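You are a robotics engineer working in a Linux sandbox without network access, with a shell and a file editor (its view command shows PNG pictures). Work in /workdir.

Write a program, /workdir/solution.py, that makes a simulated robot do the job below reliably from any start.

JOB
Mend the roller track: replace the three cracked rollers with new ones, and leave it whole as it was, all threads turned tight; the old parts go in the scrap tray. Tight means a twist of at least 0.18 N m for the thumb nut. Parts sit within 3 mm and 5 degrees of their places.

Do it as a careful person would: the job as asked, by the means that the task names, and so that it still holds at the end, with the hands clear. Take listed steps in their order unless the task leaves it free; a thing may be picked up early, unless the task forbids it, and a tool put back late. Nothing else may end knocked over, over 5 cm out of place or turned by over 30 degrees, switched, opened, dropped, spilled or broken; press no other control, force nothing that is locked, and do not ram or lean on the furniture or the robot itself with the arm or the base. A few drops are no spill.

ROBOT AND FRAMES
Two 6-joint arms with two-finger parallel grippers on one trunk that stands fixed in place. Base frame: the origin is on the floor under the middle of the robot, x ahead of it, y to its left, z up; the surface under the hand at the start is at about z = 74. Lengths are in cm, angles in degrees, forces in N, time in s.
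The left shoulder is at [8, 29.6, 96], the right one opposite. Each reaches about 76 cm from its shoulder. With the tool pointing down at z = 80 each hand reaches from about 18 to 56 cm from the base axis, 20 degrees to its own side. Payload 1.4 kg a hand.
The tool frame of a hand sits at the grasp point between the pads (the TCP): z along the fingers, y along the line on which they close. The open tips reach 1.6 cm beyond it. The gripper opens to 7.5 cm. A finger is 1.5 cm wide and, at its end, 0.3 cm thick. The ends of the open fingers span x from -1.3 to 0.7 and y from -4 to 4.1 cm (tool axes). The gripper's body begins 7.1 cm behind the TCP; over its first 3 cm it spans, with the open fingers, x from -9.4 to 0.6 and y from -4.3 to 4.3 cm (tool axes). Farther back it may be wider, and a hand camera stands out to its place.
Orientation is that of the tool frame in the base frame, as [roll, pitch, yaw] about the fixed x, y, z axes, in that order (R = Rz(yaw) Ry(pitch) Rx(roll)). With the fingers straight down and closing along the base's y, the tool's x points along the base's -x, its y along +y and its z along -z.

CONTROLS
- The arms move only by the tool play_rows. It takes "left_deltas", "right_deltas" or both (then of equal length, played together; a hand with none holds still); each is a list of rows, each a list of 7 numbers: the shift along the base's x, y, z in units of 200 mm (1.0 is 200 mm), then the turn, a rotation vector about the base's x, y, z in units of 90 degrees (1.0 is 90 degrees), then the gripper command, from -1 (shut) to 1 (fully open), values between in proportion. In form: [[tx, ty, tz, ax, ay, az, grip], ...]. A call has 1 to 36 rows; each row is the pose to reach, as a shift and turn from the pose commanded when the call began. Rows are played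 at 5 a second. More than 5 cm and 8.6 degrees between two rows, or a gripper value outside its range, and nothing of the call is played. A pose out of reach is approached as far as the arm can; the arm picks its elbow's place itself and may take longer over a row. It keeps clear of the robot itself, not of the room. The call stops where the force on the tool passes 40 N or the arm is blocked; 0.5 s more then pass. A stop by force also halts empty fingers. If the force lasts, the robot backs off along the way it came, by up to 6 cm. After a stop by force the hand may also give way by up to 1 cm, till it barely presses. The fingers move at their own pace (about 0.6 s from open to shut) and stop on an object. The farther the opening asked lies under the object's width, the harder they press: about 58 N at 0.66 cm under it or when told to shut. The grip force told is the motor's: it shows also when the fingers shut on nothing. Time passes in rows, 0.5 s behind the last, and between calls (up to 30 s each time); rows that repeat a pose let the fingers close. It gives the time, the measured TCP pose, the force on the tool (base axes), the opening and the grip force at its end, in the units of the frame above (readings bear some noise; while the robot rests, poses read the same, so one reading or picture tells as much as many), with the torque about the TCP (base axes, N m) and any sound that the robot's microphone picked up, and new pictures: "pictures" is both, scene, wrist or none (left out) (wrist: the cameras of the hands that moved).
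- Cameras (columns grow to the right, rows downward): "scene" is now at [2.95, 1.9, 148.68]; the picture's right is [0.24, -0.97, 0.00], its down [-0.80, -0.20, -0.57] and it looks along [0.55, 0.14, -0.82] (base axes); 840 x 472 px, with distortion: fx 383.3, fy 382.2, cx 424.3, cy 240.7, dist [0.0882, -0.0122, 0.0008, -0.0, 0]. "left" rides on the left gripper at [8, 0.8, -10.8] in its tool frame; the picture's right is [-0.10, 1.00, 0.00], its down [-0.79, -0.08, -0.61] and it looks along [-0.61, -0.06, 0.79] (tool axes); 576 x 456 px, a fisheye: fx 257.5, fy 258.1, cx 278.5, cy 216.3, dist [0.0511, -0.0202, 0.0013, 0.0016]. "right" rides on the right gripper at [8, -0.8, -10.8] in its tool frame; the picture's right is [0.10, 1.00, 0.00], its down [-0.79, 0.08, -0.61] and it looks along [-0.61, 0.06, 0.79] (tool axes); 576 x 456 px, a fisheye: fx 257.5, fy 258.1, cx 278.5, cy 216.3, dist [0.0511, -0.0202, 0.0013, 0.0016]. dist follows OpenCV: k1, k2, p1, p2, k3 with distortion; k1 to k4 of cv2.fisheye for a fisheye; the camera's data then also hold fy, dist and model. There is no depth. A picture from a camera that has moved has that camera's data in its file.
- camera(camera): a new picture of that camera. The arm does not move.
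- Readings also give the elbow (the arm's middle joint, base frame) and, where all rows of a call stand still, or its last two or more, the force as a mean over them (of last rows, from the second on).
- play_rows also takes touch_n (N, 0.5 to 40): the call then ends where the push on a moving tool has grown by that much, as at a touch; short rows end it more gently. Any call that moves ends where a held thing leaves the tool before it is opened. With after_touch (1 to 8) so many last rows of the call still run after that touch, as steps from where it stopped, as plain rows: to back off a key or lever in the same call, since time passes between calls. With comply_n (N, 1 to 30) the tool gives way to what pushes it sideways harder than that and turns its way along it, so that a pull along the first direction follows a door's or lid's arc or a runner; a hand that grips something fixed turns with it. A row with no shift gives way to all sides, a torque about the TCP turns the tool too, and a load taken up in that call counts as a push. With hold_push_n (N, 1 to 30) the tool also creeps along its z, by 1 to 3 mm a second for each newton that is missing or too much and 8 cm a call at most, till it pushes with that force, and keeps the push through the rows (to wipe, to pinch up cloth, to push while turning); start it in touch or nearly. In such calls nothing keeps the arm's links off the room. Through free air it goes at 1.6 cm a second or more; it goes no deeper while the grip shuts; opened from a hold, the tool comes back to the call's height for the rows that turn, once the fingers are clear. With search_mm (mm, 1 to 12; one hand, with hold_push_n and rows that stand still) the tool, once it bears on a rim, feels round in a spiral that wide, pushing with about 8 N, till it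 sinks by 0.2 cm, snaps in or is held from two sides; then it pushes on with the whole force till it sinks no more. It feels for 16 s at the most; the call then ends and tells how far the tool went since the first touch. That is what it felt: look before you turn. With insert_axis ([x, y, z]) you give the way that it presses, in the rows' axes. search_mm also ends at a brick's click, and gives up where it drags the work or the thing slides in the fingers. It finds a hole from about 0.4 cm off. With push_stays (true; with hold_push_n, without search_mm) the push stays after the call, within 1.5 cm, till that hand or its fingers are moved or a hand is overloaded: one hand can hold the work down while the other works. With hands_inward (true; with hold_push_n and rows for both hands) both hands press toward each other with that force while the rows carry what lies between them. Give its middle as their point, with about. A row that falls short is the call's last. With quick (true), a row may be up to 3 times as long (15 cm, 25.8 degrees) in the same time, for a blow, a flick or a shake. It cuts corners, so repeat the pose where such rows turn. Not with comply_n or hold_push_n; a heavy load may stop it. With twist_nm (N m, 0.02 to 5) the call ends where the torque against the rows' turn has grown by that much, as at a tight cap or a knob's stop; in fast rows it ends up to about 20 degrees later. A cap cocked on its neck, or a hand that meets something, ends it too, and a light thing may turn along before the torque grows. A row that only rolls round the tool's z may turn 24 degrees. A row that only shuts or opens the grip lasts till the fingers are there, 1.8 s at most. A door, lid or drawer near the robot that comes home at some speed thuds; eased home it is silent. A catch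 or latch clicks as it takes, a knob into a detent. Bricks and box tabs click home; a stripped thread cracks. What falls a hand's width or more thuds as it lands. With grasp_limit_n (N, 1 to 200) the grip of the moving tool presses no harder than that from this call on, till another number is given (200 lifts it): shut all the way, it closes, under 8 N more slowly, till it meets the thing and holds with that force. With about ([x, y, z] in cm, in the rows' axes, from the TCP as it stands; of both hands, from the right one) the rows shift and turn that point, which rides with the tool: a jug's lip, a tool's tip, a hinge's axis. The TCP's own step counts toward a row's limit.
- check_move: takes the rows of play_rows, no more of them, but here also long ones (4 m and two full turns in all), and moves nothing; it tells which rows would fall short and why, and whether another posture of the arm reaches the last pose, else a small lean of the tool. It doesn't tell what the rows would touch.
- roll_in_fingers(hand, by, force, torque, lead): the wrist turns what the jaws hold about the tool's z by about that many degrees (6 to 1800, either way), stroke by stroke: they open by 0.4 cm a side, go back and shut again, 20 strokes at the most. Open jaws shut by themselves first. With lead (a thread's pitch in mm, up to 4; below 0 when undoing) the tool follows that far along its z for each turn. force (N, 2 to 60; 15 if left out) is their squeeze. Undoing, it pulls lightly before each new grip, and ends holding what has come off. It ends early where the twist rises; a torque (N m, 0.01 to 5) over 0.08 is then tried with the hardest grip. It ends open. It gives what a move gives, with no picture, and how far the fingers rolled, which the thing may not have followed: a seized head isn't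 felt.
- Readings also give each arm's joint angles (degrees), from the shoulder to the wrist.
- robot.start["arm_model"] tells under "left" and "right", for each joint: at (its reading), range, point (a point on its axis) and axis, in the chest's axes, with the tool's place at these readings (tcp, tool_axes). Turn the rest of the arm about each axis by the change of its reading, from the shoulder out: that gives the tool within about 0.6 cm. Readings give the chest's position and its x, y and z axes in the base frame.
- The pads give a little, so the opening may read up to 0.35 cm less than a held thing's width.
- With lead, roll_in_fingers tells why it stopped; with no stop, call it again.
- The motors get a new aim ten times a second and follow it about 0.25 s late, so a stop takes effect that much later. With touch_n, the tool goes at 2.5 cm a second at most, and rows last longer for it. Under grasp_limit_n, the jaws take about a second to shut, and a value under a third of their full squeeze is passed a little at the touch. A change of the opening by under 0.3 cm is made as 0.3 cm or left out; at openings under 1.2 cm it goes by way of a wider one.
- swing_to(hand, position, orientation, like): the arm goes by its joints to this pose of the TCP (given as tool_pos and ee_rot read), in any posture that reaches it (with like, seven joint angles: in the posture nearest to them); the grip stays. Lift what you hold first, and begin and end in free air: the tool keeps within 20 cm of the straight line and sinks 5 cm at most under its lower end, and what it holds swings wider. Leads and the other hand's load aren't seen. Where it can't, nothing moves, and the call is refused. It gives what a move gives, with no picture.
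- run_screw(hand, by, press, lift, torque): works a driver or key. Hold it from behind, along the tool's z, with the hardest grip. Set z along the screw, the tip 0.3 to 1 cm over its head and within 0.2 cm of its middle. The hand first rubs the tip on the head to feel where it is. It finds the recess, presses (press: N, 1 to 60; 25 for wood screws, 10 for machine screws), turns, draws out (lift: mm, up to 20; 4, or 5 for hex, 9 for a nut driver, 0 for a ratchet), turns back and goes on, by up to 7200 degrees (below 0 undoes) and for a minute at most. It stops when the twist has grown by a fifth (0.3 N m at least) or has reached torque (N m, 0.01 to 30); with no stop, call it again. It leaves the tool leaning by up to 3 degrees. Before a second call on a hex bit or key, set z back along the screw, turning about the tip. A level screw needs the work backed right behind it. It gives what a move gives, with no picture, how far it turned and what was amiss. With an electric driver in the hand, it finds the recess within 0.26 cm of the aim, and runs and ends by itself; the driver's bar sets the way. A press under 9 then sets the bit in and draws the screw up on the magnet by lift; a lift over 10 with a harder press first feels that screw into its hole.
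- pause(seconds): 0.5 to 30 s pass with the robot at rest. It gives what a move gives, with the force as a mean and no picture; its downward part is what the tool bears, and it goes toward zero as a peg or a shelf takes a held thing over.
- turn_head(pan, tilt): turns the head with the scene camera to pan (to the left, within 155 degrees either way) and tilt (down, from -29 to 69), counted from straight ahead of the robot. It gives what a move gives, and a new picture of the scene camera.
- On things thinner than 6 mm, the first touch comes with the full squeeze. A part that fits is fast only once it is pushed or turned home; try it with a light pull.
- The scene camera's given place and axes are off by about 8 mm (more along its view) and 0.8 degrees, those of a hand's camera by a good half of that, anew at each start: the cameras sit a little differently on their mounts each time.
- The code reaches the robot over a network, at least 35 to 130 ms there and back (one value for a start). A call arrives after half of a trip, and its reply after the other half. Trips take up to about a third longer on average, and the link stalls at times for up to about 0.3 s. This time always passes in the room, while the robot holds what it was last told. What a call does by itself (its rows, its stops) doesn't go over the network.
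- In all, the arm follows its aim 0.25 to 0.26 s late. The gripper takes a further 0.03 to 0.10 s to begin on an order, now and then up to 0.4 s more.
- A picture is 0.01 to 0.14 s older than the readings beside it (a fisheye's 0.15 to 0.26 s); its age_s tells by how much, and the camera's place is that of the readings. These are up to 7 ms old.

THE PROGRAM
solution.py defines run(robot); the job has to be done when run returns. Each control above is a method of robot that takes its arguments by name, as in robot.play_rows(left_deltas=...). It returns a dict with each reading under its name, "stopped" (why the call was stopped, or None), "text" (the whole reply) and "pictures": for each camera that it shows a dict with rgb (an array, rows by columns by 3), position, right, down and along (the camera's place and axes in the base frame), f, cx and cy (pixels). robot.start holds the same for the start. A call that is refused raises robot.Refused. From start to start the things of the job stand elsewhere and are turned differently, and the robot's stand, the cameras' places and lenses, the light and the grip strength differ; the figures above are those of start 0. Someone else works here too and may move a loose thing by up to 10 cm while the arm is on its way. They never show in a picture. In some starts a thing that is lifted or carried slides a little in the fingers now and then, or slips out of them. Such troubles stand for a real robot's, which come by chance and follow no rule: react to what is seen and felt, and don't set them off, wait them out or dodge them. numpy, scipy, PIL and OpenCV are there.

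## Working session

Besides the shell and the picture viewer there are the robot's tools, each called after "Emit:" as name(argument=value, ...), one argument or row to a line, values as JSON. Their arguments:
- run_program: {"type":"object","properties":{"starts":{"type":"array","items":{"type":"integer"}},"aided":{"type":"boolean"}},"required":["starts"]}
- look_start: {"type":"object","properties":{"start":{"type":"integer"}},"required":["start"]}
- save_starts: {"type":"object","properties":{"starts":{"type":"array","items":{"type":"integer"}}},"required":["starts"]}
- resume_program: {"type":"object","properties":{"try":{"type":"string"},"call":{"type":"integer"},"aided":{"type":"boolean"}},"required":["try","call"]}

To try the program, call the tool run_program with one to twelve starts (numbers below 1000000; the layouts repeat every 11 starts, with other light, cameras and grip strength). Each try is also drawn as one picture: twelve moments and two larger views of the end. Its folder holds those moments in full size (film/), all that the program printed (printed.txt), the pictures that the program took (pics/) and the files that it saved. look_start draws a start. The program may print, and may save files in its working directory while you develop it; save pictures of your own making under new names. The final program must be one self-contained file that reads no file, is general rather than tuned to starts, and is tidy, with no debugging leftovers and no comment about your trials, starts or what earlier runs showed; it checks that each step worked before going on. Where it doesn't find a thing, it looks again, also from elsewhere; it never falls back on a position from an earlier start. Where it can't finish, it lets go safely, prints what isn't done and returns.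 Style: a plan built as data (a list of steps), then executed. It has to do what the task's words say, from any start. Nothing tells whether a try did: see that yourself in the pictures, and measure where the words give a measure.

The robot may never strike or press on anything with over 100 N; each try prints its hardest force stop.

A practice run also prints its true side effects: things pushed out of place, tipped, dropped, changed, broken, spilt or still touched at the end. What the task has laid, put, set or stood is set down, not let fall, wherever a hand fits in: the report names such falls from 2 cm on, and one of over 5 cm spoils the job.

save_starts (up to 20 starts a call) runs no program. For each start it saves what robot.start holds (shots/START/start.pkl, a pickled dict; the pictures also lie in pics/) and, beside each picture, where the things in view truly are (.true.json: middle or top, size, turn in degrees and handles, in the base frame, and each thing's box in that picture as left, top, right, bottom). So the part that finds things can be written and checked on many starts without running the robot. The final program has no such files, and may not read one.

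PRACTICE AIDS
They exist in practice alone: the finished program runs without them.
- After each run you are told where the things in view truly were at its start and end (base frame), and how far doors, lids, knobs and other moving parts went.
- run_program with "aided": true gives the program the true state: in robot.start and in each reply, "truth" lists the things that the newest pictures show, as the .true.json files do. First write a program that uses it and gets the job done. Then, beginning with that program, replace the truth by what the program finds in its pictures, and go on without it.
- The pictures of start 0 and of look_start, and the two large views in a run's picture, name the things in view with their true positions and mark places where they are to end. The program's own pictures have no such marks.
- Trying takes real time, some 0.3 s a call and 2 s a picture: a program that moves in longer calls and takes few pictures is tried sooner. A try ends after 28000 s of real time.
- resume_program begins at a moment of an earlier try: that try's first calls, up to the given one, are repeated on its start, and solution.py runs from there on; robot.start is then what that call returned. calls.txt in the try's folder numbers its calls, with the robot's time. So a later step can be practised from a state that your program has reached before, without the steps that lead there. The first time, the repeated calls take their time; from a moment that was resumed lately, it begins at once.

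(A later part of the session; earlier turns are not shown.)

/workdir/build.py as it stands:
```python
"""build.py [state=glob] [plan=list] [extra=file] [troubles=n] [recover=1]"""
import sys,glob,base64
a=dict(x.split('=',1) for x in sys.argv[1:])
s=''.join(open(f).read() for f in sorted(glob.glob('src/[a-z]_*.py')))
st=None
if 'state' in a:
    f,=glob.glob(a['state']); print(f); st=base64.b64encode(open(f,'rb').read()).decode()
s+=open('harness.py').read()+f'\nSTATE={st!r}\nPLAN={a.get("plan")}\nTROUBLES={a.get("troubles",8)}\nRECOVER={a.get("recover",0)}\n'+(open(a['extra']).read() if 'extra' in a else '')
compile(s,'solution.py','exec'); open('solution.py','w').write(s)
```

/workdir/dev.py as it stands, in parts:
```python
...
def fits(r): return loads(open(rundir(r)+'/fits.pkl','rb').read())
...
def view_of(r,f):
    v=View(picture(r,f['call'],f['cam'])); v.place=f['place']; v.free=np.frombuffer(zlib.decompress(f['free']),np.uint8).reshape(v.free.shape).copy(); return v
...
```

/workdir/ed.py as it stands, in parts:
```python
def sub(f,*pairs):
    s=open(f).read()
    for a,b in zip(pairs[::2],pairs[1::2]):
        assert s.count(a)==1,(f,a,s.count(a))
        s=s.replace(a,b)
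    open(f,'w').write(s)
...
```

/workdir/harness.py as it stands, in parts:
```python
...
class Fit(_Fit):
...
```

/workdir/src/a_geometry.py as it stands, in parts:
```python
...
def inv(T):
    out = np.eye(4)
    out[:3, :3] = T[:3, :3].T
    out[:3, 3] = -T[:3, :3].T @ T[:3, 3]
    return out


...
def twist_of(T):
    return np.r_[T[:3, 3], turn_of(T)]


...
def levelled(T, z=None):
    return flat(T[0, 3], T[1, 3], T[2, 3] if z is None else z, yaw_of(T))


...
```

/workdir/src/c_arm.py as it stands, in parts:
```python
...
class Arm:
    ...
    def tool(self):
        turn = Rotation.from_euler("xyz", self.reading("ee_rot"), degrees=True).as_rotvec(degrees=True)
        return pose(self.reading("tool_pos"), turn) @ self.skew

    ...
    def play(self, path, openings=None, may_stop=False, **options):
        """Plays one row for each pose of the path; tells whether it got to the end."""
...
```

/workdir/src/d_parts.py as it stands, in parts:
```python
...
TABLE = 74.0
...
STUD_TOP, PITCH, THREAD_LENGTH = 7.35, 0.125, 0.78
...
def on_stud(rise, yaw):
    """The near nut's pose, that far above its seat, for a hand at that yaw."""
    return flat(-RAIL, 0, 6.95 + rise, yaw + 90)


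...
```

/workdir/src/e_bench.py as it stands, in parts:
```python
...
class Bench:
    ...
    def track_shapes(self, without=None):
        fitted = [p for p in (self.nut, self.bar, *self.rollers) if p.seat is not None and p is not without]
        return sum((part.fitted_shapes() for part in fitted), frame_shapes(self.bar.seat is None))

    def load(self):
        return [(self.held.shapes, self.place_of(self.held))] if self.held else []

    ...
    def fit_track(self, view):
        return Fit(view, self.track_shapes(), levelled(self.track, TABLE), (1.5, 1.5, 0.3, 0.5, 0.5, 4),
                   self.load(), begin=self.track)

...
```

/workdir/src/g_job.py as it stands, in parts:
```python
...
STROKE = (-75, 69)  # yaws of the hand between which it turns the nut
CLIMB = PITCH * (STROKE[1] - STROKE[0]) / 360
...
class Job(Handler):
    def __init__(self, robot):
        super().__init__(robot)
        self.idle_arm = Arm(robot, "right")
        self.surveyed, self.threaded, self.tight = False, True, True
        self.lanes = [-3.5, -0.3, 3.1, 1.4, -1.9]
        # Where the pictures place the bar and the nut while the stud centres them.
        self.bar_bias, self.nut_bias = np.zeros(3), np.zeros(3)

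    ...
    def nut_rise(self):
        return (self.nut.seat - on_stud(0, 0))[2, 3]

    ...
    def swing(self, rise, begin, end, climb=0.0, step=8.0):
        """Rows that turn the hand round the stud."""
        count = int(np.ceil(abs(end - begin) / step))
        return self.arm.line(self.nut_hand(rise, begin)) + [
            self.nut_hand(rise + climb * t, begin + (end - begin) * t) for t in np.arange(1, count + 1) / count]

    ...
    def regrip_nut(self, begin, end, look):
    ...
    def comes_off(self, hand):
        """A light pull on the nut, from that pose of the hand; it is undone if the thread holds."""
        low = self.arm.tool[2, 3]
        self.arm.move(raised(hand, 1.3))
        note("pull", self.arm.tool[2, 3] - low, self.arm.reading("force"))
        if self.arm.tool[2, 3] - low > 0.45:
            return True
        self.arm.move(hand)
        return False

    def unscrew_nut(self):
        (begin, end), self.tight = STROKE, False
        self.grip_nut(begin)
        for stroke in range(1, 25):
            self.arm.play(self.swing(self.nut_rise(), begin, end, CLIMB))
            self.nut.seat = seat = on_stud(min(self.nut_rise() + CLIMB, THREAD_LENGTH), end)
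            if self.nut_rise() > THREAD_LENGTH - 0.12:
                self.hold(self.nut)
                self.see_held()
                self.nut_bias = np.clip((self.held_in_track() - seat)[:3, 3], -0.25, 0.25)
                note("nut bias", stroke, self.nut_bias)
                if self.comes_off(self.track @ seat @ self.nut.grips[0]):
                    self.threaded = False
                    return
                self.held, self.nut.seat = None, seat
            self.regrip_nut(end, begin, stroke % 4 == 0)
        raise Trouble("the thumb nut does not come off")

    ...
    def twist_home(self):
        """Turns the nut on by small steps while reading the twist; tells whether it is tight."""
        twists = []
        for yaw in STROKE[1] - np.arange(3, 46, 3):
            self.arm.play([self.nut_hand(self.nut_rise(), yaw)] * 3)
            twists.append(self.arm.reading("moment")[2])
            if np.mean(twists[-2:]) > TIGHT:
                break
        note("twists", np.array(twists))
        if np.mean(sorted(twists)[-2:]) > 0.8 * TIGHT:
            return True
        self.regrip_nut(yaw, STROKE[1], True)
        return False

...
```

```bash
cd /workdir; cat > t3.py <<'E'
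from dev import *
import time
for r in sys.argv[1:]:
    F,C=fits(r); rows=[]
    for f in F:
        if len(f['shapes'])>=6 and f['cam']=='left' and f['a'][1]==(1.5, 1.5, 0.3, 0.5, 0.5, 4):
            v=view_of(r,f); g,sp,oth=f['a']; b=f['kw']['begin']; out=[f['call'],f['share']]
            res=[]
            for spread,guess,reaches in (((1.5,1.5,1,3,3,4),g,(12,8,5,3,2.5,2)),((1.5,1.5,1,3,3,4),b,(12,8,5,3,2.5,2)),((1,1,1,2,2,2),b,(12,10,8,6,4,3,2.5,2,2))):
                q=Fit(v,f['shapes'],guess,spread,oth,reaches,begin=b); out.append(q.share); res.append(q)
            out.append(np.abs(twist_of(inv(res[1].T)@res[2].T)[3:]).max())
            rows.append(out)
    rows=np.array(rows); print(r,len(rows),rows[:,1:].mean(0),(rows[:,1:-1]<rows[:,1:-1].max(1,keepdims=True)-0.05).sum(0))
    print(rows[(rows[:,2:-1]<rows[:,1:-1].max(1,keepdims=True)-0.05).any(1)|(rows[:,1:-1].max(1)<0.65)])
E
(python t3.py 020_start0 > tmp/o0 &  python t3.py 020_start2 020_start1 > tmp/o1; wait); cat tmp/o0 tmp/o1
```

```text
020_start0 148 [0.59 0.78 0.78 0.78 0.03] [126   0   0   1]
[[544.     0.55   0.76   0.75   0.7    0.34]]
020_start2 127 [0.77 0.86 0.86 0.86 0.02] [67  0  0  0]
[]
020_start1 102 [0.87 0.87 0.86 0.86 0.01] [0 0 0 0]
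[]
```

```bash
cd /workdir; cat ed.py; python - <<'E'
from ed import *
sub('src/e_bench.py','''        return Fit(view, self.track_shapes(), levelled(self.track, TABLE), (1.5, 1.5, 0.3, 0.5, 0.5, 4),
                   self.load(), begin=self.track)''','''        return Fit(view, self.track_shapes(), self.track, (1.5, 1.5, 1, 3, 3, 4), self.load())''')
sub('src/g_job.py','self.lanes = [-3.5, -0.3, 3.1, 1.4, -1.9]','self.lanes = [-3.5, 3.1, -0.3, 1.4, -1.9]',
 'if self.arm.tool[2, 3] - low > 0.45:','if self.arm.tool[2, 3] - low > 0.3:',
 '''        for stroke in range(1, 25):
            rise = self.nut_rise()
            path = self.swing(rise - 0.1, begin, end, -CLIMB, 8 if rise > 0.15 else 4.2)
            free = arm.play(path, may_stop=True, twist_nm=0.25)
''','''        for stroke in range(1, 31):
            rise = self.nut_rise()
            step, twist = (8, 0.4) if rise > 0.15 else (4.2, 0.28)
            free = arm.play(self.swing(rise - 0.1, begin, end, -CLIMB, step), may_stop=True, twist_nm=twist)
''','''        self.regrip_nut(yaw, STROKE[1], True)
        return False''','''        self.nut.seat = on_stud(max(self.nut_rise() - PITCH * (STROKE[1] - yaw) / 360, 0), yaw)
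        self.regrip_nut(yaw, STROKE[1], True)
        return False''')
E
python build.py
```

```text
def sub(f,*pairs):
    s=open(f).read()
    for a,b in zip(pairs[::2],pairs[1::2]):
        assert s.count(a)==1,(f,a,s.count(a))
        s=s.replace(a,b)
    open(f,'w').write(s)
def between(f,a,b,new):
    s=open(f).read(); assert s.count(a)==1,(a,s.count(a)); i=s.index(a); j=s.index(b,i+len(a)) if b else len(s)
    open(f,'w').write(s[:i]+new+s[j:])
```

Emit:
run_program(
  starts=[3,4,5,6,7,8,9,10,11,12,13,14],
)

```text
start 3: the program ran to its end; ended at 1075 s after 537 calls; force stops 0; side effects: none; picture: runs/021_start3/film.png
truly, at the start (base frame, cm): track frame middle [53.1, 19.4, 77.6], turned -84.0 degrees; blue roller middle [53.9, 53.0, 76.4], turned -95.0 degrees; blue roller middle [52.4, 27.2, 78.0], turned -84.0 degrees; blue roller middle [53.4, 47.8, 76.4], turned -95.0 degrees; blue roller middle [53.4, 16.8, 78.0], turned -84.0 degrees; blue roller middle [53.9, 11.6, 78.0], turned -84.0 degrees; blue roller middle [52.9, 42.7, 76.4], turned -95.0 degrees; guide bar middle [44.5, 18.5, 79.4], turned -84.0 degrees; guide bar middle [61.8, 20.2, 79.4], turned -84.0 degrees; thumb nut middle [44.5, 18.5, 80.9], turned -84.0 degrees; thumb nut middle [61.8, 20.2, 80.9], turned -84.0 degrees; cracked roller middle [51.9, 32.3, 78.0], turned -84.0 degrees; cracked roller middle [52.9, 22.0, 78.0], turned -84.0 degrees; cracked roller middle [54.4, 6.5, 78.0], turned -84.0 degrees; scrap top [52.8, -8.3, 74.4], turned -90.0 degrees; scrap tray middle [52.8, -8.3, 76.0], turned -90.0 degrees
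truly, at the end (base frame, cm): track frame middle [53.1, 19.4, 77.6], turned -84.0 degrees; blue roller middle [54.2, 6.5, 78.0], turned -84.0 degrees; blue roller middle [52.4, 27.2, 78.0], turned -84.0 degrees; blue roller middle [52.9, 22.1, 78.0], turned -84.0 degrees; blue roller middle [53.4, 16.9, 78.0], turned -84.0 degrees; blue roller middle [53.9, 11.7, 78.0], turned -84.0 degrees; blue roller middle [51.8, 32.4, 78.0], turned -84.0 degrees; guide bar middle [44.5, 18.5, 79.4], turned -84.0 degrees; guide bar middle [61.8, 20.2, 79.4], turned -84.0 degrees; thumb nut middle [44.5, 18.6, 80.9], turned 7.0 degrees; thumb nut middle [61.8, 20.2, 80.9], turned -84.0 degrees; cracked roller middle [52.3, -13.5, 76.0], turned -90.0 degrees; cracked roller middle [52.5, -4.8, 76.0], turned -95.0 degrees; cracked roller middle [52.4, -9.6, 76.0], turned -91.0 degrees; scrap top [52.7, -8.5, 74.4], turned -90.0 degrees; glasses case middle [37.8, -37.0, 75.8], turned -3.0 degrees
DONE
pics 155 real 1708s

start 4: the program ran to its end; ended at 996 s after 481 calls; force stops 0; side effects: none; picture: runs/021_start4/film.png
truly, at the start (base frame, cm): track frame middle [53.7, 13.9, 77.6], turned -84.0 degrees; blue roller middle [41.2, 48.3, 76.4], turned -59.0 degrees; blue roller middle [53.0, 21.7, 78.0], turned -84.0 degrees; blue roller middle [43.8, 43.8, 76.4], turned -59.0 degrees; blue roller middle [54.0, 11.4, 78.0], turned -84.0 degrees; blue roller middle [54.5, 6.2, 78.0], turned -84.0 degrees; blue roller middle [46.5, 39.4, 76.4], turned -59.0 degrees; guide bar middle [45.1, 13.1, 79.4], turned -84.0 degrees; guide bar middle [62.4, 14.8, 79.4], turned -84.0 degrees; thumb nut middle [45.1, 13.1, 80.9], turned -84.0 degrees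; thumb nut middle [62.4, 14.8, 80.9], turned -84.0 degrees; cracked roller middle [52.5, 26.9, 78.0], turned -84.0 degrees; cracked roller middle [53.5, 16.5, 78.0], turned -84.0 degrees; cracked roller middle [55.0, 1.0, 78.0], turned -84.0 degrees; scrap top [52.8, -13.3, 74.4], turned -90.0 degrees; roller rest middle [43.9, 43.8, 74.6], turned -59.0 degrees
truly, at the end (base frame, cm): track frame middle [53.7, 13.9, 77.6], turned -84.0 degrees; blue roller middle [55.1, 1.0, 78.0], turned -84.0 degrees; blue roller middle [53.0, 21.6, 78.0], turned -84.0 degrees; blue roller middle [53.6, 16.6, 78.0], turned -84.0 degrees; blue roller middle [54.0, 11.3, 78.0], turned -84.0 degrees; blue roller middle [54.5, 6.1, 78.0], turned -84.0 degrees; blue roller middle [52.5, 26.9, 78.0], turned -84.0 degrees; guide bar middle [45.1, 13.2, 79.4], turned -84.0 degrees; guide bar middle [62.4, 14.8, 79.4], turned -84.0 degrees; thumb nut middle [45.0, 13.1, 80.9], turned 23.0 degrees; thumb nut middle [62.4, 14.8, 80.9], turned -84.0 degrees; cracked roller middle [51.4, -18.0, 76.0], turned -90.0 degrees; cracked roller middle [52.4, -9.2, 76.0], turned -97.0 degrees; cracked roller middle [52.4, -13.1, 76.0], turned -92.0 degrees; scrap top [52.7, -13.0, 74.4], turned -91.0 degrees; glasses case middle [37.8, -42.0, 75.8], turned -3.0 degrees
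DONE
pics 148 real 1625s

start 5: the program ran to its end; ended at 1039 s after 486 calls; force stops 0; side effects: none; picture: runs/021_start5/film.png
truly, at the start (base frame, cm): track frame middle [54.6, 13.3, 77.6], turned -86.0 degrees; blue roller middle [53.8, 48.0, 76.4], turned -100.0 degrees; blue roller middle [54.0, 21.1, 78.0], turned -86.0 degrees; blue roller middle [52.9, 42.9, 76.4], turned -100.0 degrees; blue roller middle [54.8, 10.7, 78.0], turned -86.0 degrees; blue roller middle [55.2, 5.5, 78.0], turned -86.0 degrees; blue roller middle [52.1, 37.8, 76.4], turned -100.0 degrees; guide bar middle [45.9, 12.7, 79.4], turned -86.0 degrees; guide bar middle [63.3, 13.9, 79.4], turned -86.0 degrees; thumb nut middle [45.9, 12.7, 80.9], turned -86.0 degrees; thumb nut middle [63.3, 13.9, 80.9], turned -86.0 degrees; cracked roller middle [53.6, 26.3, 78.0], turned -86.0 degrees; cracked roller middle [54.4, 15.9, 78.0], turned -86.0 degrees; cracked roller middle [55.5, 0.4, 78.0], turned -86.0 degrees; scrap top [52.8, -13.3, 74.4], turned -90.0 degrees; scrap tray middle [52.8, -13.3, 76.0], turned -90.0 degrees
truly, at the end (base frame, cm): track frame middle [54.6, 13.3, 77.6], turned -86.0 degrees; blue roller middle [55.5, 0.4, 78.0], turned -86.0 degrees; blue roller middle [54.0, 21.2, 78.0], turned -86.0 degrees; blue roller middle [54.5, 16.0, 78.0], turned -86.0 degrees; blue roller middle [54.8, 10.8, 78.0], turned -86.0 degrees; blue roller middle [55.1, 5.6, 78.0], turned -86.0 degrees; blue roller middle [53.7, 26.4, 78.0], turned -86.0 degrees; guide bar middle [46.0, 12.6, 79.4], turned -86.0 degrees; guide bar middle [63.3, 13.9, 79.4], turned -86.0 degrees; thumb nut middle [45.9, 12.7, 80.9], turned 4.0 degrees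; thumb nut middle [63.3, 13.9, 80.9], turned -86.0 degrees; cracked roller middle [52.9, -16.0, 76.0], turned -90.0 degrees; cracked roller middle [52.7, -8.7, 76.0], turned -97.0 degrees; cracked roller middle [52.5, -12.7, 76.0], turned -91.0 degrees; scrap top [52.7, -12.9, 74.4], turned -91.0 degrees; glasses case middle [37.8, -42.0, 75.8], turned -3.0 degrees
[157] scrap cracked roller 1: the arm stopped (out of reach)
[165] scrap the loose cracked roller: the arm stopped (out of reach)
DONE
pics 155 real 1763s

start 6: the program ran to its end; ended at 1049 s after 514 calls; force stops 0; side effects: none; picture: runs/021_start6/film.png
truly, at the start (base frame, cm): track frame middle [54.3, 14.0, 77.6], turned -86.0 degrees; blue roller middle [40.2, 46.5, 76.4], turned -83.0 degrees; blue roller middle [53.7, 21.8, 78.0], turned -86.0 degrees; blue roller middle [40.8, 41.3, 76.4], turned -83.0 degrees; blue roller middle [54.5, 11.4, 78.0], turned -86.0 degrees; blue roller middle [54.8, 6.2, 78.0], turned -86.0 degrees; blue roller middle [41.5, 36.1, 76.4], turned -83.0 degrees; guide bar middle [45.6, 13.4, 79.4], turned -86.0 degrees; guide bar middle [63.0, 14.6, 79.4], turned -86.0 degrees; thumb nut middle [45.6, 13.4, 80.9], turned -86.0 degrees; thumb nut middle [63.0, 14.6, 80.9], turned -86.0 degrees; cracked roller middle [53.4, 27.0, 78.0], turned -86.0 degrees; cracked roller middle [54.1, 16.6, 78.0], turned -86.0 degrees; cracked roller middle [55.2, 1.1, 78.0], turned -86.0 degrees; scrap top [52.8, -13.3, 74.4], turned -90.0 degrees; roller rest middle [40.8, 41.2, 74.6], turned -83.0 degrees
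truly, at the end (base frame, cm): track frame middle [54.2, 14.0, 77.6], turned -86.0 degrees; blue roller middle [55.2, 1.1, 78.0], turned -86.0 degrees; blue roller middle [53.7, 21.9, 78.0], turned -86.0 degrees; blue roller middle [54.2, 16.7, 78.0], turned -86.0 degrees; blue roller middle [54.4, 11.5, 78.0], turned -86.0 degrees; blue roller middle [54.8, 6.3, 78.0], turned -86.0 degrees; blue roller middle [53.4, 27.1, 78.0], turned -86.0 degrees; guide bar middle [45.6, 13.4, 79.4], turned -86.0 degrees; guide bar middle [62.9, 14.6, 79.4], turned -86.0 degrees; thumb nut middle [45.6, 13.4, 80.9], turned 5.0 degrees; thumb nut middle [62.9, 14.6, 80.9], turned -86.0 degrees; cracked roller middle [52.8, -15.9, 76.0], turned -91.0 degrees; cracked roller middle [52.1, -7.3, 76.0], turned -93.0 degrees; cracked roller middle [52.3, -12.4, 76.0], turned -93.0 degrees; scrap top [52.8, -12.4, 74.4], turned -93.0 degrees; glasses case middle [37.8, -42.0, 75.8], turned -3.0 degrees
[339] put the guide bar back: the arm stopped (stopped in row 3 (left hand): the held thing left the tool; the commanded
[356] put the guide bar back: the guide bar has to be gripped anew
DONE
pics 167 real 1756s

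start 7: the program ran to its end; ended at 1058 s after 502 calls; force stops 0; side effects: none; picture: runs/021_start7/film.png
truly, at the start (base frame, cm): track frame middle [54.8, 12.6, 77.6], turned -85.0 degrees; blue roller middle [41.7, 47.7, 76.4], turned -78.0 degrees; blue roller middle [54.1, 20.4, 78.0], turned -85.0 degrees; blue roller middle [42.8, 42.6, 76.4], turned -78.0 degrees; blue roller middle [55.0, 10.0, 78.0], turned -85.0 degrees; blue roller middle [55.5, 4.8, 78.0], turned -85.0 degrees; blue roller middle [43.9, 37.6, 76.4], turned -78.0 degrees; guide bar middle [46.1, 11.8, 79.4], turned -85.0 degrees; guide bar middle [63.5, 13.4, 79.4], turned -85.0 degrees; thumb nut middle [46.1, 11.8, 80.9], turned -85.0 degrees; thumb nut middle [63.5, 13.4, 80.9], turned -85.0 degrees; cracked roller middle [53.6, 25.6, 78.0], turned -85.0 degrees; cracked roller middle [54.6, 15.2, 78.0], turned -85.0 degrees; cracked roller middle [56.0, -0.3, 78.0], turned -85.0 degrees; scrap top [52.8, -13.3, 74.4], turned -90.0 degrees; glasses case middle [37.8, -42.0, 75.8], turned -3.0 degrees
truly, at the end (base frame, cm): track frame middle [54.8, 12.6, 77.6], turned -85.0 degrees; blue roller middle [54.7, 15.3, 78.0], turned -85.0 degrees; blue roller middle [54.1, 20.5, 78.0], turned -85.0 degrees; blue roller middle [55.8, -0.3, 78.0], turned -85.0 degrees; blue roller middle [55.0, 10.1, 78.0], turned -85.0 degrees; blue roller middle [55.5, 4.9, 78.0], turned -85.0 degrees; blue roller middle [53.7, 25.7, 78.0], turned -85.0 degrees; guide bar middle [46.2, 11.9, 79.4], turned -85.0 degrees; guide bar middle [63.5, 13.4, 79.4], turned -85.0 degrees; thumb nut middle [46.1, 11.8, 80.9], turned 13.0 degrees; thumb nut middle [63.5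, 13.4, 80.9], turned -85.0 degrees; cracked roller middle [52.8, -16.1, 76.0], turned 90.0 degrees; cracked roller middle [53.1, -7.9, 76.0], turned -94.0 degrees; cracked roller middle [52.6, -12.6, 76.0], turned -92.0 degrees; scrap top [52.8, -12.6, 74.4], turned -92.0 degrees; glasses case middle [37.8, -42.0, 75.8], turned -3.0 degrees
[157] scrap cracked roller 1: the arm stopped (out of reach)
DONE
pics 163 real 1679s

start 8: the program ran to its end; ended at 986 s after 494 calls; force stops 0; side effects: none; picture: runs/021_start8/film.png
truly, at the start (base frame, cm): track frame middle [54.5, 13.6, 77.6], turned -89.0 degrees; blue roller middle [46.8, 49.1, 76.4], turned -62.0 degrees; blue roller middle [54.4, 21.4, 78.0], turned -89.0 degrees; blue roller middle [49.2, 44.5, 76.4], turned -62.0 degrees; blue roller middle [54.6, 11.0, 78.0], turned -89.0 degrees; blue roller middle [54.7, 5.8, 78.0], turned -89.0 degrees; blue roller middle [51.7, 39.9, 76.4], turned -62.0 degrees; guide bar middle [45.9, 13.4, 79.4], turned -89.0 degrees; guide bar middle [63.2, 13.8, 79.4], turned -89.0 degrees; thumb nut middle [45.9, 13.4, 80.9], turned -89.0 degrees; thumb nut middle [63.2, 13.8, 80.9], turned -89.0 degrees; cracked roller middle [54.3, 26.6, 78.0], turned -89.0 degrees; cracked roller middle [54.5, 16.2, 78.0], turned -89.0 degrees; cracked roller middle [54.8, 0.6, 78.0], turned -89.0 degrees; scrap top [52.8, -13.3, 74.4], turned -90.0 degrees; roller rest middle [49.3, 44.4, 74.6], turned -62.0 degrees
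truly, at the end (base frame, cm): track frame middle [54.6, 13.6, 77.6], turned -89.0 degrees; blue roller middle [55.0, 0.7, 78.0], turned -89.0 degrees; blue roller middle [54.4, 21.5, 78.0], turned -89.0 degrees; blue roller middle [54.5, 16.3, 78.0], turned -89.0 degrees; blue roller middle [54.6, 10.9, 78.0], turned -89.0 degrees; blue roller middle [54.7, 5.7, 78.0], turned -89.0 degrees; blue roller middle [54.3, 26.7, 78.0], turned -89.0 degrees; guide bar middle [45.9, 13.5, 79.4], turned -89.0 degrees; guide bar middle [63.3, 13.8, 79.4], turned -89.0 degrees; thumb nut middle [45.9, 13.4, 80.9], turned 10.0 degrees; thumb nut middle [63.3, 13.8, 80.9], turned -89.0 degrees; cracked roller middle [51.9, -12.6, 76.0], turned -99.0 degrees; cracked roller middle [52.6, -9.1, 76.0], turned -99.0 degrees; cracked roller middle [52.0, -17.3, 76.0], turned -94.0 degrees; scrap top [52.7, -12.9, 74.4], turned -91.0 degrees; glasses case middle [37.8, -42.0, 75.8], turned -3.0 degrees
DONE
pics 153 real 1633s

start 9: the program ran to its end; ended at 951 s after 464 calls; force stops 0; side effects: none; picture: runs/021_start9/film.png
truly, at the start (base frame, cm): track frame middle [53.4, 18.4, 77.6], turned -83.0 degrees; blue roller middle [52.0, 55.5, 76.4], turned -84.0 degrees; blue roller middle [52.4, 26.1, 78.0], turned -83.0 degrees; blue roller middle [52.5, 50.4, 76.4], turned -84.0 degrees; blue roller middle [53.7, 15.8, 78.0], turned -83.0 degrees; blue roller middle [54.4, 10.6, 78.0], turned -83.0 degrees; blue roller middle [53.1, 45.2, 76.4], turned -84.0 degrees; guide bar middle [44.8, 17.3, 79.4], turned -83.0 degrees; guide bar middle [62.0, 19.5, 79.4], turned -83.0 degrees; thumb nut middle [44.8, 17.3, 80.9], turned -83.0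 degrees; thumb nut middle [62.0, 19.5, 80.9], turned -83.0 degrees; cracked roller middle [51.7, 31.3, 78.0], turned -83.0 degrees; cracked roller middle [53.1, 21.0, 78.0], turned -83.0 degrees; cracked roller middle [55.1, 5.5, 78.0], turned -83.0 degrees; scrap top [52.8, -8.3, 74.4], turned -90.0 degrees; scrap tray middle [52.8, -8.3, 76.0], turned -90.0 degrees
truly, at the end (base frame, cm): track frame middle [53.4, 18.4, 77.6], turned -83.0 degrees; blue roller middle [55.0, 5.6, 78.0], turned -83.0 degrees; blue roller middle [52.4, 26.2, 78.0], turned -83.0 degrees; blue roller middle [53.0, 21.0, 78.0], turned -83.0 degrees; blue roller middle [53.7, 15.9, 78.0], turned -83.0 degrees; blue roller middle [54.4, 10.7, 78.0], turned -83.0 degrees; blue roller middle [51.8, 31.3, 78.0], turned -82.0 degrees; guide bar middle [44.9, 17.2, 79.4], turned -82.0 degrees; guide bar middle [62.0, 19.5, 79.4], turned -83.0 degrees; thumb nut middle [44.8, 17.3, 80.9], turned 18.0 degrees; thumb nut middle [62.0, 19.5, 80.9], turned -83.0 degrees; cracked roller middle [52.2, -12.9, 76.0], turned -92.0 degrees; cracked roller middle [52.2, -3.9, 76.0], turned -99.0 degrees; cracked roller middle [52.2, -7.9, 76.0], turned -93.0 degrees; scrap top [52.8, -7.8, 74.4], turned -92.0 degrees; glasses case middle [37.8, -37.0, 75.8], turned -3.0 degrees
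DONE
pics 146 real 1572s

start 10: the program ran to its end; ended at 1021 s after 508 calls; force stops 0; side effects: none; picture: runs/021_start10/film.png
truly, at the start (base frame, cm): track frame middle [53.9, 13.4, 77.6], turned -81.0 degrees; blue roller middle [46.5, 48.8, 76.4], turned -95.0 degrees; blue roller middle [52.7, 21.1, 78.0], turned -81.0 degrees; blue roller middle [46.0, 43.6, 76.4], turned -95.0 degrees; blue roller middle [54.3, 10.9, 78.0], turned -81.0 degrees; blue roller middle [55.1, 5.7, 78.0], turned -81.0 degrees; blue roller middle [45.6, 38.5, 76.4], turned -95.0 degrees; guide bar middle [45.3, 12.1, 79.4], turned -81.0 degrees; guide bar middle [62.5, 14.8, 79.4], turned -81.0 degrees; thumb nut middle [45.3, 12.1, 80.9], turned -81.0 degrees; thumb nut middle [62.5, 14.8, 80.9], turned -81.0 degrees; cracked roller middle [51.9, 26.3, 78.0], turned -81.0 degrees; cracked roller middle [53.5, 16.0, 78.0], turned -81.0 degrees; cracked roller middle [55.9, 0.6, 78.0], turned -81.0 degrees; scrap top [52.8, -13.3, 74.4], turned -90.0 degrees; roller rest middle [46.0, 43.6, 74.6], turned -95.0 degrees
truly, at the end (base frame, cm): track frame middle [53.9, 13.4, 77.6], turned -81.0 degrees; blue roller middle [56.0, 0.7, 78.0], turned -81.0 degrees; blue roller middle [52.7, 21.1, 78.0], turned -81.0 degrees; blue roller middle [53.6, 16.1, 78.0], turned -81.0 degrees; blue roller middle [54.3, 10.8, 78.0], turned -81.0 degrees; blue roller middle [55.1, 5.6, 78.0], turned -81.0 degrees; blue roller middle [52.0, 26.3, 78.0], turned -81.0 degrees; guide bar middle [45.3, 12.2, 79.4], turned -81.0 degrees; guide bar middle [62.5, 14.8, 79.4], turned -81.0 degrees; thumb nut middle [45.3, 12.1, 80.9], turned 17.0 degrees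; thumb nut middle [62.5, 14.8, 80.9], turned -81.0 degrees; cracked roller middle [52.3, -17.7, 76.0], turned -91.0 degrees; cracked roller middle [52.7, -9.0, 76.0], turned -98.0 degrees; cracked roller middle [52.5, -13.9, 76.0], turned -92.0 degrees; scrap top [52.7, -12.9, 74.4], turned -91.0 degrees; glasses case middle [37.8, -42.0, 75.8], turned -3.0 degrees
[365] start the thumb nut: the thumb nut is not where it was
DONE
pics 157 real 1668s

start 11: the program ran to its end; ended at 1062 s after 534 calls; force stops 0; side effects: none; picture: runs/021_start11/film.png
truly, at the start (base frame, cm): track frame middle [54.2, 12.7, 77.6], turned -84.0 degrees; blue roller middle [41.6, 46.4, 76.4], turned -66.0 degrees; blue roller middle [53.5, 20.5, 78.0], turned -84.0 degrees; blue roller middle [43.8, 41.7, 76.4], turned -66.0 degrees; blue roller middle [54.5, 10.1, 78.0], turned -84.0 degrees; blue roller middle [55.0, 5.0, 78.0], turned -84.0 degrees; blue roller middle [45.9, 37.0, 76.4], turned -66.0 degrees; guide bar middle [45.6, 11.9, 79.4], turned -84.0 degrees; guide bar middle [62.9, 13.6, 79.4], turned -84.0 degrees; thumb nut middle [45.6, 11.9, 80.9], turned -84.0 degrees; thumb nut middle [62.9, 13.6, 80.9], turned -84.0 degrees; cracked roller middle [53.0, 25.7, 78.0], turned -84.0 degrees; cracked roller middle [54.0, 15.3, 78.0], turned -84.0 degrees; cracked roller middle [55.5, -0.2, 78.0], turned -84.0 degrees; scrap top [52.8, -13.3, 74.4], turned -90.0 degrees; roller rest middle [43.8, 41.6, 74.6], turned -66.0 degrees
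truly, at the end (base frame, cm): track frame middle [54.2, 12.7, 77.6], turned -84.0 degrees; blue roller middle [54.1, 15.4, 78.0], turned -84.0 degrees; blue roller middle [53.5, 20.6, 78.0], turned -84.0 degrees; blue roller middle [55.7, -0.1, 78.0], turned -84.0 degrees; blue roller middle [54.5, 10.2, 78.0], turned -84.0 degrees; blue roller middle [55.0, 5.1, 78.0], turned -84.0 degrees; blue roller middle [53.2, 25.7, 78.0], turned -84.0 degrees; guide bar middle [45.6, 11.9, 79.4], turned -85.0 degrees; guide bar middle [62.9, 13.6, 79.4], turned -84.0 degrees; thumb nut middle [45.6, 11.9, 80.9], turned 10.0 degrees; thumb nut middle [62.9, 13.6, 80.9], turned -84.0 degrees; cracked roller middle [51.9, -17.1, 76.0], turned -90.0 degrees; cracked roller middle [52.9, -7.8, 76.0], turned -95.0 degrees; cracked roller middle [52.7, -12.7, 76.0], turned -93.0 degrees; scrap top [52.7, -12.6, 74.4], turned -92.0 degrees; glasses case middle [37.8, -42.0, 75.8], turned -3.0 degrees
DONE
pics 162 real 1773s

start 12: the program ran to its end; ended at 1015 s after 490 calls; force stops 0; side effects: none; picture: runs/021_start12/film.png
truly, at the start (base frame, cm): track frame middle [55.5, 19.2, 77.6], turned -86.0 degrees; blue roller middle [49.3, 51.7, 76.4], turned -95.0 degrees; blue roller middle [54.9, 27.0, 78.0], turned -86.0 degrees; blue roller middle [48.9, 46.5, 76.4], turned -95.0 degrees; blue roller middle [55.6, 16.6, 78.0], turned -86.0 degrees; blue roller middle [56.0, 11.4, 78.0], turned -86.0 degrees; blue roller middle [48.5, 41.3, 76.4], turned -95.0 degrees; guide bar middle [46.8, 18.6, 79.4], turned -86.0 degrees; guide bar middle [64.1, 19.8, 79.4], turned -86.0 degrees; thumb nut middle [46.8, 18.6, 80.9], turned -86.0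 degrees; thumb nut middle [64.1, 19.8, 80.9], turned -86.0 degrees; cracked roller middle [54.5, 32.2, 78.0], turned -86.0 degrees; cracked roller middle [55.3, 21.8, 78.0], turned -86.0 degrees; cracked roller middle [56.4, 6.2, 78.0], turned -86.0 degrees; scrap top [57.8, -8.3, 74.4], turned -90.0 degrees; roller rest middle [48.9, 46.4, 74.6], turned -95.0 degrees
truly, at the end (base frame, cm): track frame middle [55.4, 19.2, 77.6], turned -86.0 degrees; blue roller middle [56.5, 6.3, 78.0], turned -86.0 degrees; blue roller middle [54.9, 26.9, 78.0], turned -86.0 degrees; blue roller middle [55.1, 21.8, 78.0], turned -86.0 degrees; blue roller middle [55.6, 16.5, 78.0], turned -86.0 degrees; blue roller middle [56.0, 11.4, 78.0], turned -86.0 degrees; blue roller middle [54.4, 32.2, 78.0], turned -86.0 degrees; guide bar middle [46.8, 18.7, 79.4], turned -86.0 degrees; guide bar middle [64.1, 19.8, 79.4], turned -86.0 degrees; thumb nut middle [46.8, 18.6, 80.9], turned 12.0 degrees; thumb nut middle [64.1, 19.8, 80.9], turned -86.0 degrees; cracked roller middle [57.2, -12.7, 76.0], turned -91.0 degrees; cracked roller middle [57.7, -3.7, 76.0], turned -96.0 degrees; cracked roller middle [57.5, -9.2, 76.0], turned -92.0 degrees; scrap top [57.8, -7.9, 74.4], turned -91.0 degrees; glasses case middle [42.8, -37.0, 75.8], turned -3.0 degrees
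DONE
pics 149 real 1736s

start 13: the program ran to its end; ended at 1324 s after 646 calls; force stops 0; side effects: none; picture: runs/021_start13/film.png
truly, at the start (base frame, cm): track frame middle [53.8, 13.7, 77.6], turned -80.0 degrees; blue roller middle [56.9, 49.8, 76.4], turned -120.0 degrees; blue roller middle [52.4, 21.4, 78.0], turned -80.0 degrees; blue roller middle [54.3, 45.3, 76.4], turned -120.0 degrees; blue roller middle [54.2, 11.1, 78.0], turned -80.0 degrees; blue roller middle [55.2, 6.0, 78.0], turned -80.0 degrees; blue roller middle [51.7, 40.8, 76.4], turned -120.0 degrees; guide bar middle [45.2, 12.1, 79.4], turned -80.0 degrees; guide bar middle [62.3, 15.2, 79.4], turned -80.0 degrees; thumb nut middle [45.2, 12.1, 80.9], turned -80.0 degrees; thumb nut middle [62.3, 15.2, 80.9], turned -80.0 degrees; cracked roller middle [51.4, 26.5, 78.0], turned -80.0 degrees; cracked roller middle [53.3, 16.2, 78.0], turned -80.0 degrees; cracked roller middle [56.1, 0.9, 78.0], turned -80.0 degrees; scrap top [52.8, -13.3, 74.4], turned -90.0 degrees; scrap tray middle [52.8, -13.3, 76.0], turned -90.0 degrees
truly, at the end (base frame, cm): track frame middle [53.7, 13.7, 77.6], turned -80.0 degrees; blue roller middle [55.9, 0.9, 78.0], turned -80.0 degrees; blue roller middle [52.3, 21.4, 78.0], turned -80.0 degrees; blue roller middle [53.3, 16.3, 78.0], turned -79.0 degrees; blue roller middle [54.2, 11.2, 78.0], turned -80.0 degrees; blue roller middle [55.1, 6.1, 78.0], turned -80.0 degrees; blue roller middle [51.4, 26.5, 78.0], turned -79.0 degrees; guide bar middle [45.2, 12.2, 79.4], turned -80.0 degrees; guide bar middle [62.3, 15.2, 79.4], turned -80.0 degrees; thumb nut middle [45.2, 12.1, 80.9], turned 19.0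 degrees; thumb nut middle [62.3, 15.2, 80.9], turned -80.0 degrees; cracked roller middle [52.2, -17.2, 76.0], turned -88.0 degrees; cracked roller middle [52.9, -13.9, 76.0], turned 92.0 degrees; cracked roller middle [52.1, -10.4, 76.0], turned -91.0 degrees; scrap top [52.7, -12.6, 74.4], turned -92.0 degrees; glasses case middle [37.8, -42.0, 75.8], turned -3.0 degrees
[307] scrap cracked roller 6: there is no room in the scrap tray
[483] put the guide bar back: the guide bar does not find the stud
DONE
pics 216 real 2154s

start 14: the program ran to its end; ended at 1000 s after 486 calls; force stops 0; side effects: none; picture: runs/021_start14/film.png
truly, at the start (base frame, cm): track frame middle [53.1, 19.4, 77.6], turned -84.0 degrees; blue roller middle [53.9, 53.0, 76.4], turned -95.0 degrees; blue roller middle [52.4, 27.1, 78.0], turned -84.0 degrees; blue roller middle [53.4, 47.8, 76.4], turned -95.0 degrees; blue roller middle [53.4, 16.8, 78.0], turned -84.0 degrees; blue roller middle [53.9, 11.6, 78.0], turned -84.0 degrees; blue roller middle [52.9, 42.6, 76.4], turned -95.0 degrees; guide bar middle [44.5, 18.5, 79.4], turned -84.0 degrees; guide bar middle [61.8, 20.2, 79.4], turned -84.0 degrees; thumb nut middle [44.5, 18.5, 80.9], turned -84.0 degrees; thumb nut middle [61.8, 20.2, 80.9], turned -84.0 degrees; cracked roller middle [51.9, 32.3, 78.0], turned -84.0 degrees; cracked roller middle [52.9, 22.0, 78.0], turned -84.0 degrees; cracked roller middle [54.4, 6.4, 78.0], turned -84.0 degrees; scrap top [52.8, -8.3, 74.4], turned -90.0 degrees; sponge middle [14.0, 66.8, 86.6]
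truly, at the end (base frame, cm): track frame middle [53.1, 19.4, 77.6], turned -84.0 degrees; blue roller middle [54.5, 6.5, 78.0], turned -84.0 degrees; blue roller middle [52.4, 27.0, 78.0], turned -84.0 degrees; blue roller middle [52.7, 22.0, 78.0], turned -84.0 degrees; blue roller middle [53.4, 16.7, 78.0], turned -84.0 degrees; blue roller middle [53.9, 11.5, 78.0], turned -84.0 degrees; blue roller middle [51.7, 32.3, 78.0], turned -84.0 degrees; guide bar middle [44.5, 18.4, 79.4], turned -85.0 degrees; guide bar middle [61.8, 20.2, 79.4], turned -84.0 degrees; thumb nut middle [44.5, 18.5, 80.9], turned 14.0 degrees; thumb nut middle [61.8, 20.2, 80.9], turned -84.0 degrees; cracked roller middle [52.6, -12.2, 76.0], turned -89.0 degrees; cracked roller middle [52.4, -2.6, 76.0], turned -94.0 degrees; cracked roller middle [52.2, -6.7, 76.0], turned -93.0 degrees; scrap top [52.7, -7.5, 74.4], turned -92.0 degrees; glasses case middle [37.8, -37.0, 75.8], turned -3.0 degrees
DONE
pics 155 real 1619s
```

```bash
cd /workdir; ls runs/021_start5; for s in 5 7; do grep -n -B3 -A8 "out of reach" runs/021_start$s/log.txt | cut -c1-420| head -40; echo; done
```

```text
calls.txt
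film
film.png
fits.pkl
log.txt
pics
printed.txt
solution.py
state_105_remove_bar.pkl
state_132_scrap_roller.pkl
state_157_trouble.pkl
state_15_remove_nut.pkl
state_162_scrap_roller.pkl
state_165_trouble.pkl
state_170_scrap_roller.pkl
state_178_fit_roller.pkl
state_214_scrap_roller.pkl
state_244_fit_roller.pkl
state_273_scrap_roller.pkl
state_303_fit_roller.pkl
state_337_check_rollers.pkl
state_341_seat_bar.pkl
state_376_start_nut.pkl
state_404_tighten_nut.pkl
state_483_inspect.pkl
state_486_end.pkl
28-[152 350s] draw [ 6.31 13.05  3.8 ] [ 0.4  0.  -0.9]
29-[156 357s] spot scrap tray [(0.84, 149, array([ 53.3, -13.5,  76.6]))] 1
30-[156 357s] lane -3.5 3 [ 53.34 -13.51  76.56  -0.18   0.16   0.07]
31:[157 359s]   !! ['left hand out of reach, approached as far as the arm can: row 3 (row 3: the arm is stretched; short by 0.4 cm and 1.0 degrees)']
32:[157 359s] TROUBLE scrap cracked roller 1 the arm stopped (out of reach) [('scrap_roller', 1380), ('lower', 1022), ('travel', 911), ('settle', 500), ('press', 489), ('play', 458)]
33-[162 370s] track in scene (0.9570641099678084, 659)
34-[162 370s] STEP scrap the loose cracked roller
35-[164 379s] spot scrap tray [(0.82, 150, array([ 53.4, -13.5,  76.5]))] 1
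36-[164 379s] lane -3.5 3 [ 53.36 -13.47  76.53  -0.34   0.2    0.03]
37:[165 380s]   !! ['left hand out of reach, approached as far as the arm can: row 3 (row 3: the arm is stretched; short by 0.4 cm and 1.0 degrees)']
38:[165 380s] TROUBLE scrap the loose cracked roller the arm stopped (out of reach) [('scrap_roller', 1380), ('lower', 1022), ('travel', 911), ('settle', 500), ('press', 489), ('play', 458)]
39-[170 391s] track in scene (0.960265604483712, 664)
40-[170 391s] STEP scrap the loose cracked roller
41-[172 400s] spot scrap tray [(0.81, 149, array([ 53.4, -13.5,  76.5]))] 1
42-[172 400s] lane -3.5 3 [ 53.36 -13.51  76.52  -0.45   0.25   0.04]
43-[176 410s] lowered cracked roller [ 0.2   0.04 -0.03 -0.22 -0.56 -0.16] [-0.3  0.3  0.3]
44-[178 413s] STEP fit a sound roller as number 1
45-[180 420s] spot sound roller [(0.91, 195, array([52.1, 37.7, 76.2]))] 1
46-[191 437s] take sound roller [ 0.06 -0.01  0.03 -0.01 -0.07  0.03]

28-[152 339s] draw [ 6.38 12.95  3.81] [-1.1 -0.1 -0.5]
29-[156 347s] spot scrap tray [(0.66, 107, array([ 53. , -14.6,  77.3]))] 2
30-[156 347s] lane -3.5 3 [ 53.04 -14.54  77.26   0.15  -0.73   0.75]
31:[157 349s]   !! ['left hand out of reach, approached as far as the arm can: row 3 (row 3: the arm is stretched; short by 0.5 cm and 1.0 degrees)']
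32:[157 349s] TROUBLE scrap cracked roller 1 the arm stopped (out of reach) [('scrap_roller', 1380), ('lower', 1022), ('travel', 911), ('settle', 500), ('press', 489), ('play', 458)]
33:[159 351s]   !! ['left hand out of reach, approached as far as the arm can: row 2 (row 2: the arm is stretched; short by 0.9 cm and 0.0 degrees)']
34-[162 360s] track in scene (0.9412938187596525, 633)
35-[162 360s] STEP scrap the loose cracked roller
36-[164 368s] spot scrap tray [(0.75, 187, array([ 53. , -14.7,  77.5]))] 1
37-[164 368s] lane -3.5 3 [ 53.02 -14.73  77.5   -0.15  -2.07  -0.1 ]
38-[168 378s] lowered cracked roller [ 0.07  0.09 -0.18  0.48 -0.24 -0.03] [ 0.8 -1.7  0.9]
39-[170 381s] STEP fit a sound roller as number 1
40-[172 388s] spot sound roller [(0.82, 198, array([44.5, 38.6, 76.9]))] 1
41-[180 399s] take sound roller [-0.04  0.03  0.08  0.09  0.06  0.15]
```

```bash
cd /workdir; sed -n '/scrap cracked roller 1/,$p' runs/021_start13/log.txt | grep -v -E "draw|sits|down \[|slid|take|before|pushed" | cut -c1-200; echo;  sed -n '/put the guide bar back/,/start the thumb/p' runs/021_start6/log.txt | grep -v -E "sits" | cut -c1-200
```

```text
[132 311s] STEP scrap cracked roller 1
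[156 349s] spot scrap tray [(0.83, 164, array([ 53.2, -12.9,  76.1]))] 2
[156 349s] lane -3.5 3 [ 53.19 -12.87  76.12   0.07   1.5   -0.38]
[160 359s] lowered cracked roller [-0.13  0.13 -0.2   0.4   0.35 -0.14] [0.1 0.9 0.9]
[162 362s] STEP fit a sound roller as number 1
[165 370s] spot sound roller [(0.86, 208, array([52.2, 40.3, 76.7]))] 1
[200 420s] STEP scrap cracked roller 3
[224 455s] spot scrap tray [(0.79, 174, array([ 53.2, -12.9,  76.1]))] 1
[224 455s] lane 3.1 3 [ 53.2  -12.86  76.06   0.37   1.94  -0.18]
[228 465s] lowered cracked roller [-0.16  0.17 -0.27  0.14  0.11 -0.1 ] [-0.4  1.3  0. ]
[230 467s] STEP fit a sound roller as number 3
[232 475s] spot sound roller [(0.86, 209, array([55. , 44.7, 76.8]))] 9
[265 525s] STEP scrap cracked roller 6
[287 556s] spot scrap tray [(0.76, 175, array([ 53.2, -12.4,  76. ]))] 1
[287 556s] lane -0.3 3 [ 53.22 -12.37  76.03   0.15   1.94  -1.39]
[291 563s] lane 1.4 3 [ 53.22 -12.37  76.03   0.15   1.94  -1.39]
[295 570s] lane -1.9 3 [ 53.22 -12.37  76.03   0.15   1.94  -1.39]
[299 578s] lane -3.5 3 [ 53.22 -12.37  76.03   0.15   1.94  -1.39]
[303 586s] lane 3.1 3 [ 53.22 -12.37  76.03   0.15   1.94  -1.39]
[307 594s] TROUBLE scrap cracked roller 6 there is no room in the scrap tray [('scrap_roller', 1384)]
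[311 604s] track in scene (0.9745488961950417, 687)
[311 604s] STEP scrap the loose cracked roller
[313 612s] spot scrap tray [(0.81, 179, array([ 53.1, -12.5,  76. ]))] 1
[313 612s] lane -0.3 3 [ 53.14 -12.46  76.03   0.4    1.92  -1.47]
[317 620s] lane 1.4 3 [ 53.14 -12.46  76.03   0.4    1.92  -1.47]
[321 627s] lane -1.9 3 [ 53.14 -12.46  76.03   0.4    1.92  -1.47]
[325 635s] lane -3.5 3 [ 53.14 -12.46  76.03   0.4    1.92  -1.47]
[329 642s] lane 3.1 3 [ 53.14 -12.46  76.03   0.4    1.92  -1.47]
[333 652s] lowered cracked roller [-0.19  0.11 -0.22  0.34  0.21  0.11] [-0.7  0.1  0.2]
[335 655s] STEP fit a sound roller as number 6
[338 664s] spot sound roller [(0.88, 212, array([57.6, 49.3, 76.9]))] 9
[370 714s] STEP check the rollers
[374 723s] STEP put the guide bar back
[376 729s] spot guide bar [(0.97, 239, array([32.4,  8.7, 75.2]))] 1
[400 770s] bar rubbed [-0.01  0.07  2.86] [ 0.3 -0.4  0.1]
[402 772s] bar pressed [-0.04 -0.05  2.86  0.11 -0.12 -0.17] [-0.8  0.1  1.4]
[410 791s] bar rubbed [-0.01 -0.02  2.82] [-1.5  0.7  0.9]
[412 794s] bar pressed [-0.01 -0.03  2.88 -0.18 -0.37 -0.12] [-0.6  0.7  1.9]
[419 810s] bar rubbed [-0.21  0.08  2.79] [0.4 0.  1.1]
[421 812s] bar pressed [-0.23  0.04  2.79  0.15  0.01 -0.13] [-0.9 -0.9  2.1]
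[428 828s] bar rubbed [-0.07  0.21  2.82] [ 1.2 -1.   1.3]
[430 831s] bar pressed [-0.07  0.19  2.85  0.05 -0.01 -0.07] [-0.1 -0.1  3.1]
[438 849s] bar rubbed [-0.16 -0.11  2.81] [ 1.3 -0.3  1. ]
[440 852s] bar pressed [-0.18 -0.2   2.82 -0.19 -0.12  0.06] [-0.5 -0.1  1.3]
[445 865s] bar rubbed [ 0.13 -0.02  2.84] [-1.4  0.6  0.6]
[447 868s] bar pressed [ 0.17  0.01  2.9  -0.1   0.03 -0.06] [-1.5  1.   1.1]
[455 886s] bar rubbed [-0.26  0.22  2.78] [-0.5  0.1 -0.1]
[457 888s] bar pressed [-0.26  0.27  2.79  0.29 -0.09 -0.07] [ 0.4 -1.   1.3]
[464 905s] bar rubbed [ 0.15 -0.18  2.87] [0.  0.3 1.2]
[466 907s] bar pressed [ 0.16 -0.25  2.9  -0.22 -0.03 -0.07] [-1.6  0.6  1.8]
[473 923s] bar rubbed [-0.29 -0.22  2.79] [-0.4 -0.2  0.8]
[475 926s] bar pressed [-0.27 -0.23  2.79  0.08 -0.05 -0.07] [-0.8  0.7  2.2]
[480 939s] bar rubbed [0.1  0.29 2.8 ] [-0.8  0.4 -0.6]
[482 941s] bar pressed [ 0.1   0.28  2.86  0.13  0.15 -0.02] [ 0.3 -0.4  1.1]
[483 944s] TROUBLE put the guide bar back the guide bar does not find the stud [('seat_bar', 1334)]
[487 952s] track in scene (0.9645158829049496, 761)
[491 965s] lowered guide bar [ 0.26 -0.41  0.18 -1.56 -0.61  0.04] [-0.6  0.5  0.2]
[498 979s] STEP check the rollers
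[502 987s] STEP put the guide bar back
[504 993s] spot guide bar [(0.68, 181, array([32.6,  7.7, 75.3]))] 3
[524 1028s] bar rubbed [-0.03  0.02  2.41] [-0.7  0.6 -0.8]
[526 1030s] bar pressed [ 0.01  0.05  1.88  0.11  0.29 -0.1 ] [ 0.   0.2 -1.5]
[530 1037s] bar down 0 [ 0.11 -0.88  0.16 -0.72 -0.6  -0.27] [-1.   1.1  1.3]
[534 1042s] STEP start the thumb nut
[536 1045s] spot thumb nut [(0.71, 57, array([37.7, 10.6, 74.9]))] 1
[556 1082s] nut rubbed [ 0.04 -0.08  0.8 ] [0.  0.2 0.7]
[557 1087s] nut turned [ 0.15 -0.03  0.51] [-0.1 -0.1  0.9]
[558 1087s] pull 0.11 [ 0.8 -0.5 -6.8]
[559 1088s] STEP tighten the thumb nut
[625 1292s]   !! ['stopped in row 8 (left hand): the torque grew by the amount asked; the commanded pose is now the measured one']
[641 1312s] twists [0.22 0.2  0.29 0.32 0.33 0.32 0.2  0.28 0.19 0.27 0.48 0.5 ]
[641 1312s] tight after 15 0.02
[643 1314s] STEP look the track over and clear the hand
[646 1324s] DONE

[328 629s] STEP put the guide bar back
[330 635s] spot guide bar [(1.0, 220, array([32.8, 12.9, 75.2]))] 1
[336 643s] take guide bar [-0.01 -0.04 -0.09 -0.18 -0.09 -0.17]
[339 646s]   !! ['stopped in row 3 (left hand): the held thing left the tool; the commanded pose is now the measured one']
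[339 646s] TROUBLE put the guide bar back the arm stopped (stopped in row 3 (left hand): the held thing left the tool; the commanded pose is now the measured one) [('seat_bar', 1320), ('lift_to_fit', 
[344 656s] track in scene (0.9665987121158851, 763)
[344 656s] STEP put the guide bar back
[346 662s] spot guide bar [(0.73, 180, array([32.7, 11.8, 75.4]))] 1
[352 670s] take guide bar [ 0.05  0.04  0.1  -0.09 -0.11 -0.06]
[356 672s] slid guide bar [ 1.38  0.04 -0.17 -0.11 -1.09  0.  ]
[356 672s] TROUBLE put the guide bar back the guide bar has to be gripped anew [('seat_bar', 1320), ('lift_to_fit', 1012)]
[360 681s] track in scene (0.9678781511256539, 765)
[364 694s] lowered guide bar [ 0.    0.05  0.35 -0.   -0.11  0.04] [-0.3  0.2  4. ]
[371 707s] STEP check the rollers
[375 715s] STEP put the guide bar back
[377 721s] spot guide bar [(1.0, 220, array([32.9, 13.1, 75.2]))] 1
[385 732s] take guide bar [-0.07  0.06 -0.02  0.05  0.07  0.12]
[389 734s] slid guide bar [ 0.08  0.03  0.03  0.07  0.16 -0.02]
[397 754s] bar rubbed [-0.02  0.05  2.38] [ 2.1 -0.5 -1. ]
[399 756s] bar pressed [-0.04  0.14  1.99 -0.22  0.15 -0.18] [ 0.1  0.4 -1. ]
[403 763s] bar down 0 [ 0.13  0.5   0.03  0.   -0.61 -0.02] [0.2 0.  1.4]
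[407 768s] STEP start the thumb nut
```

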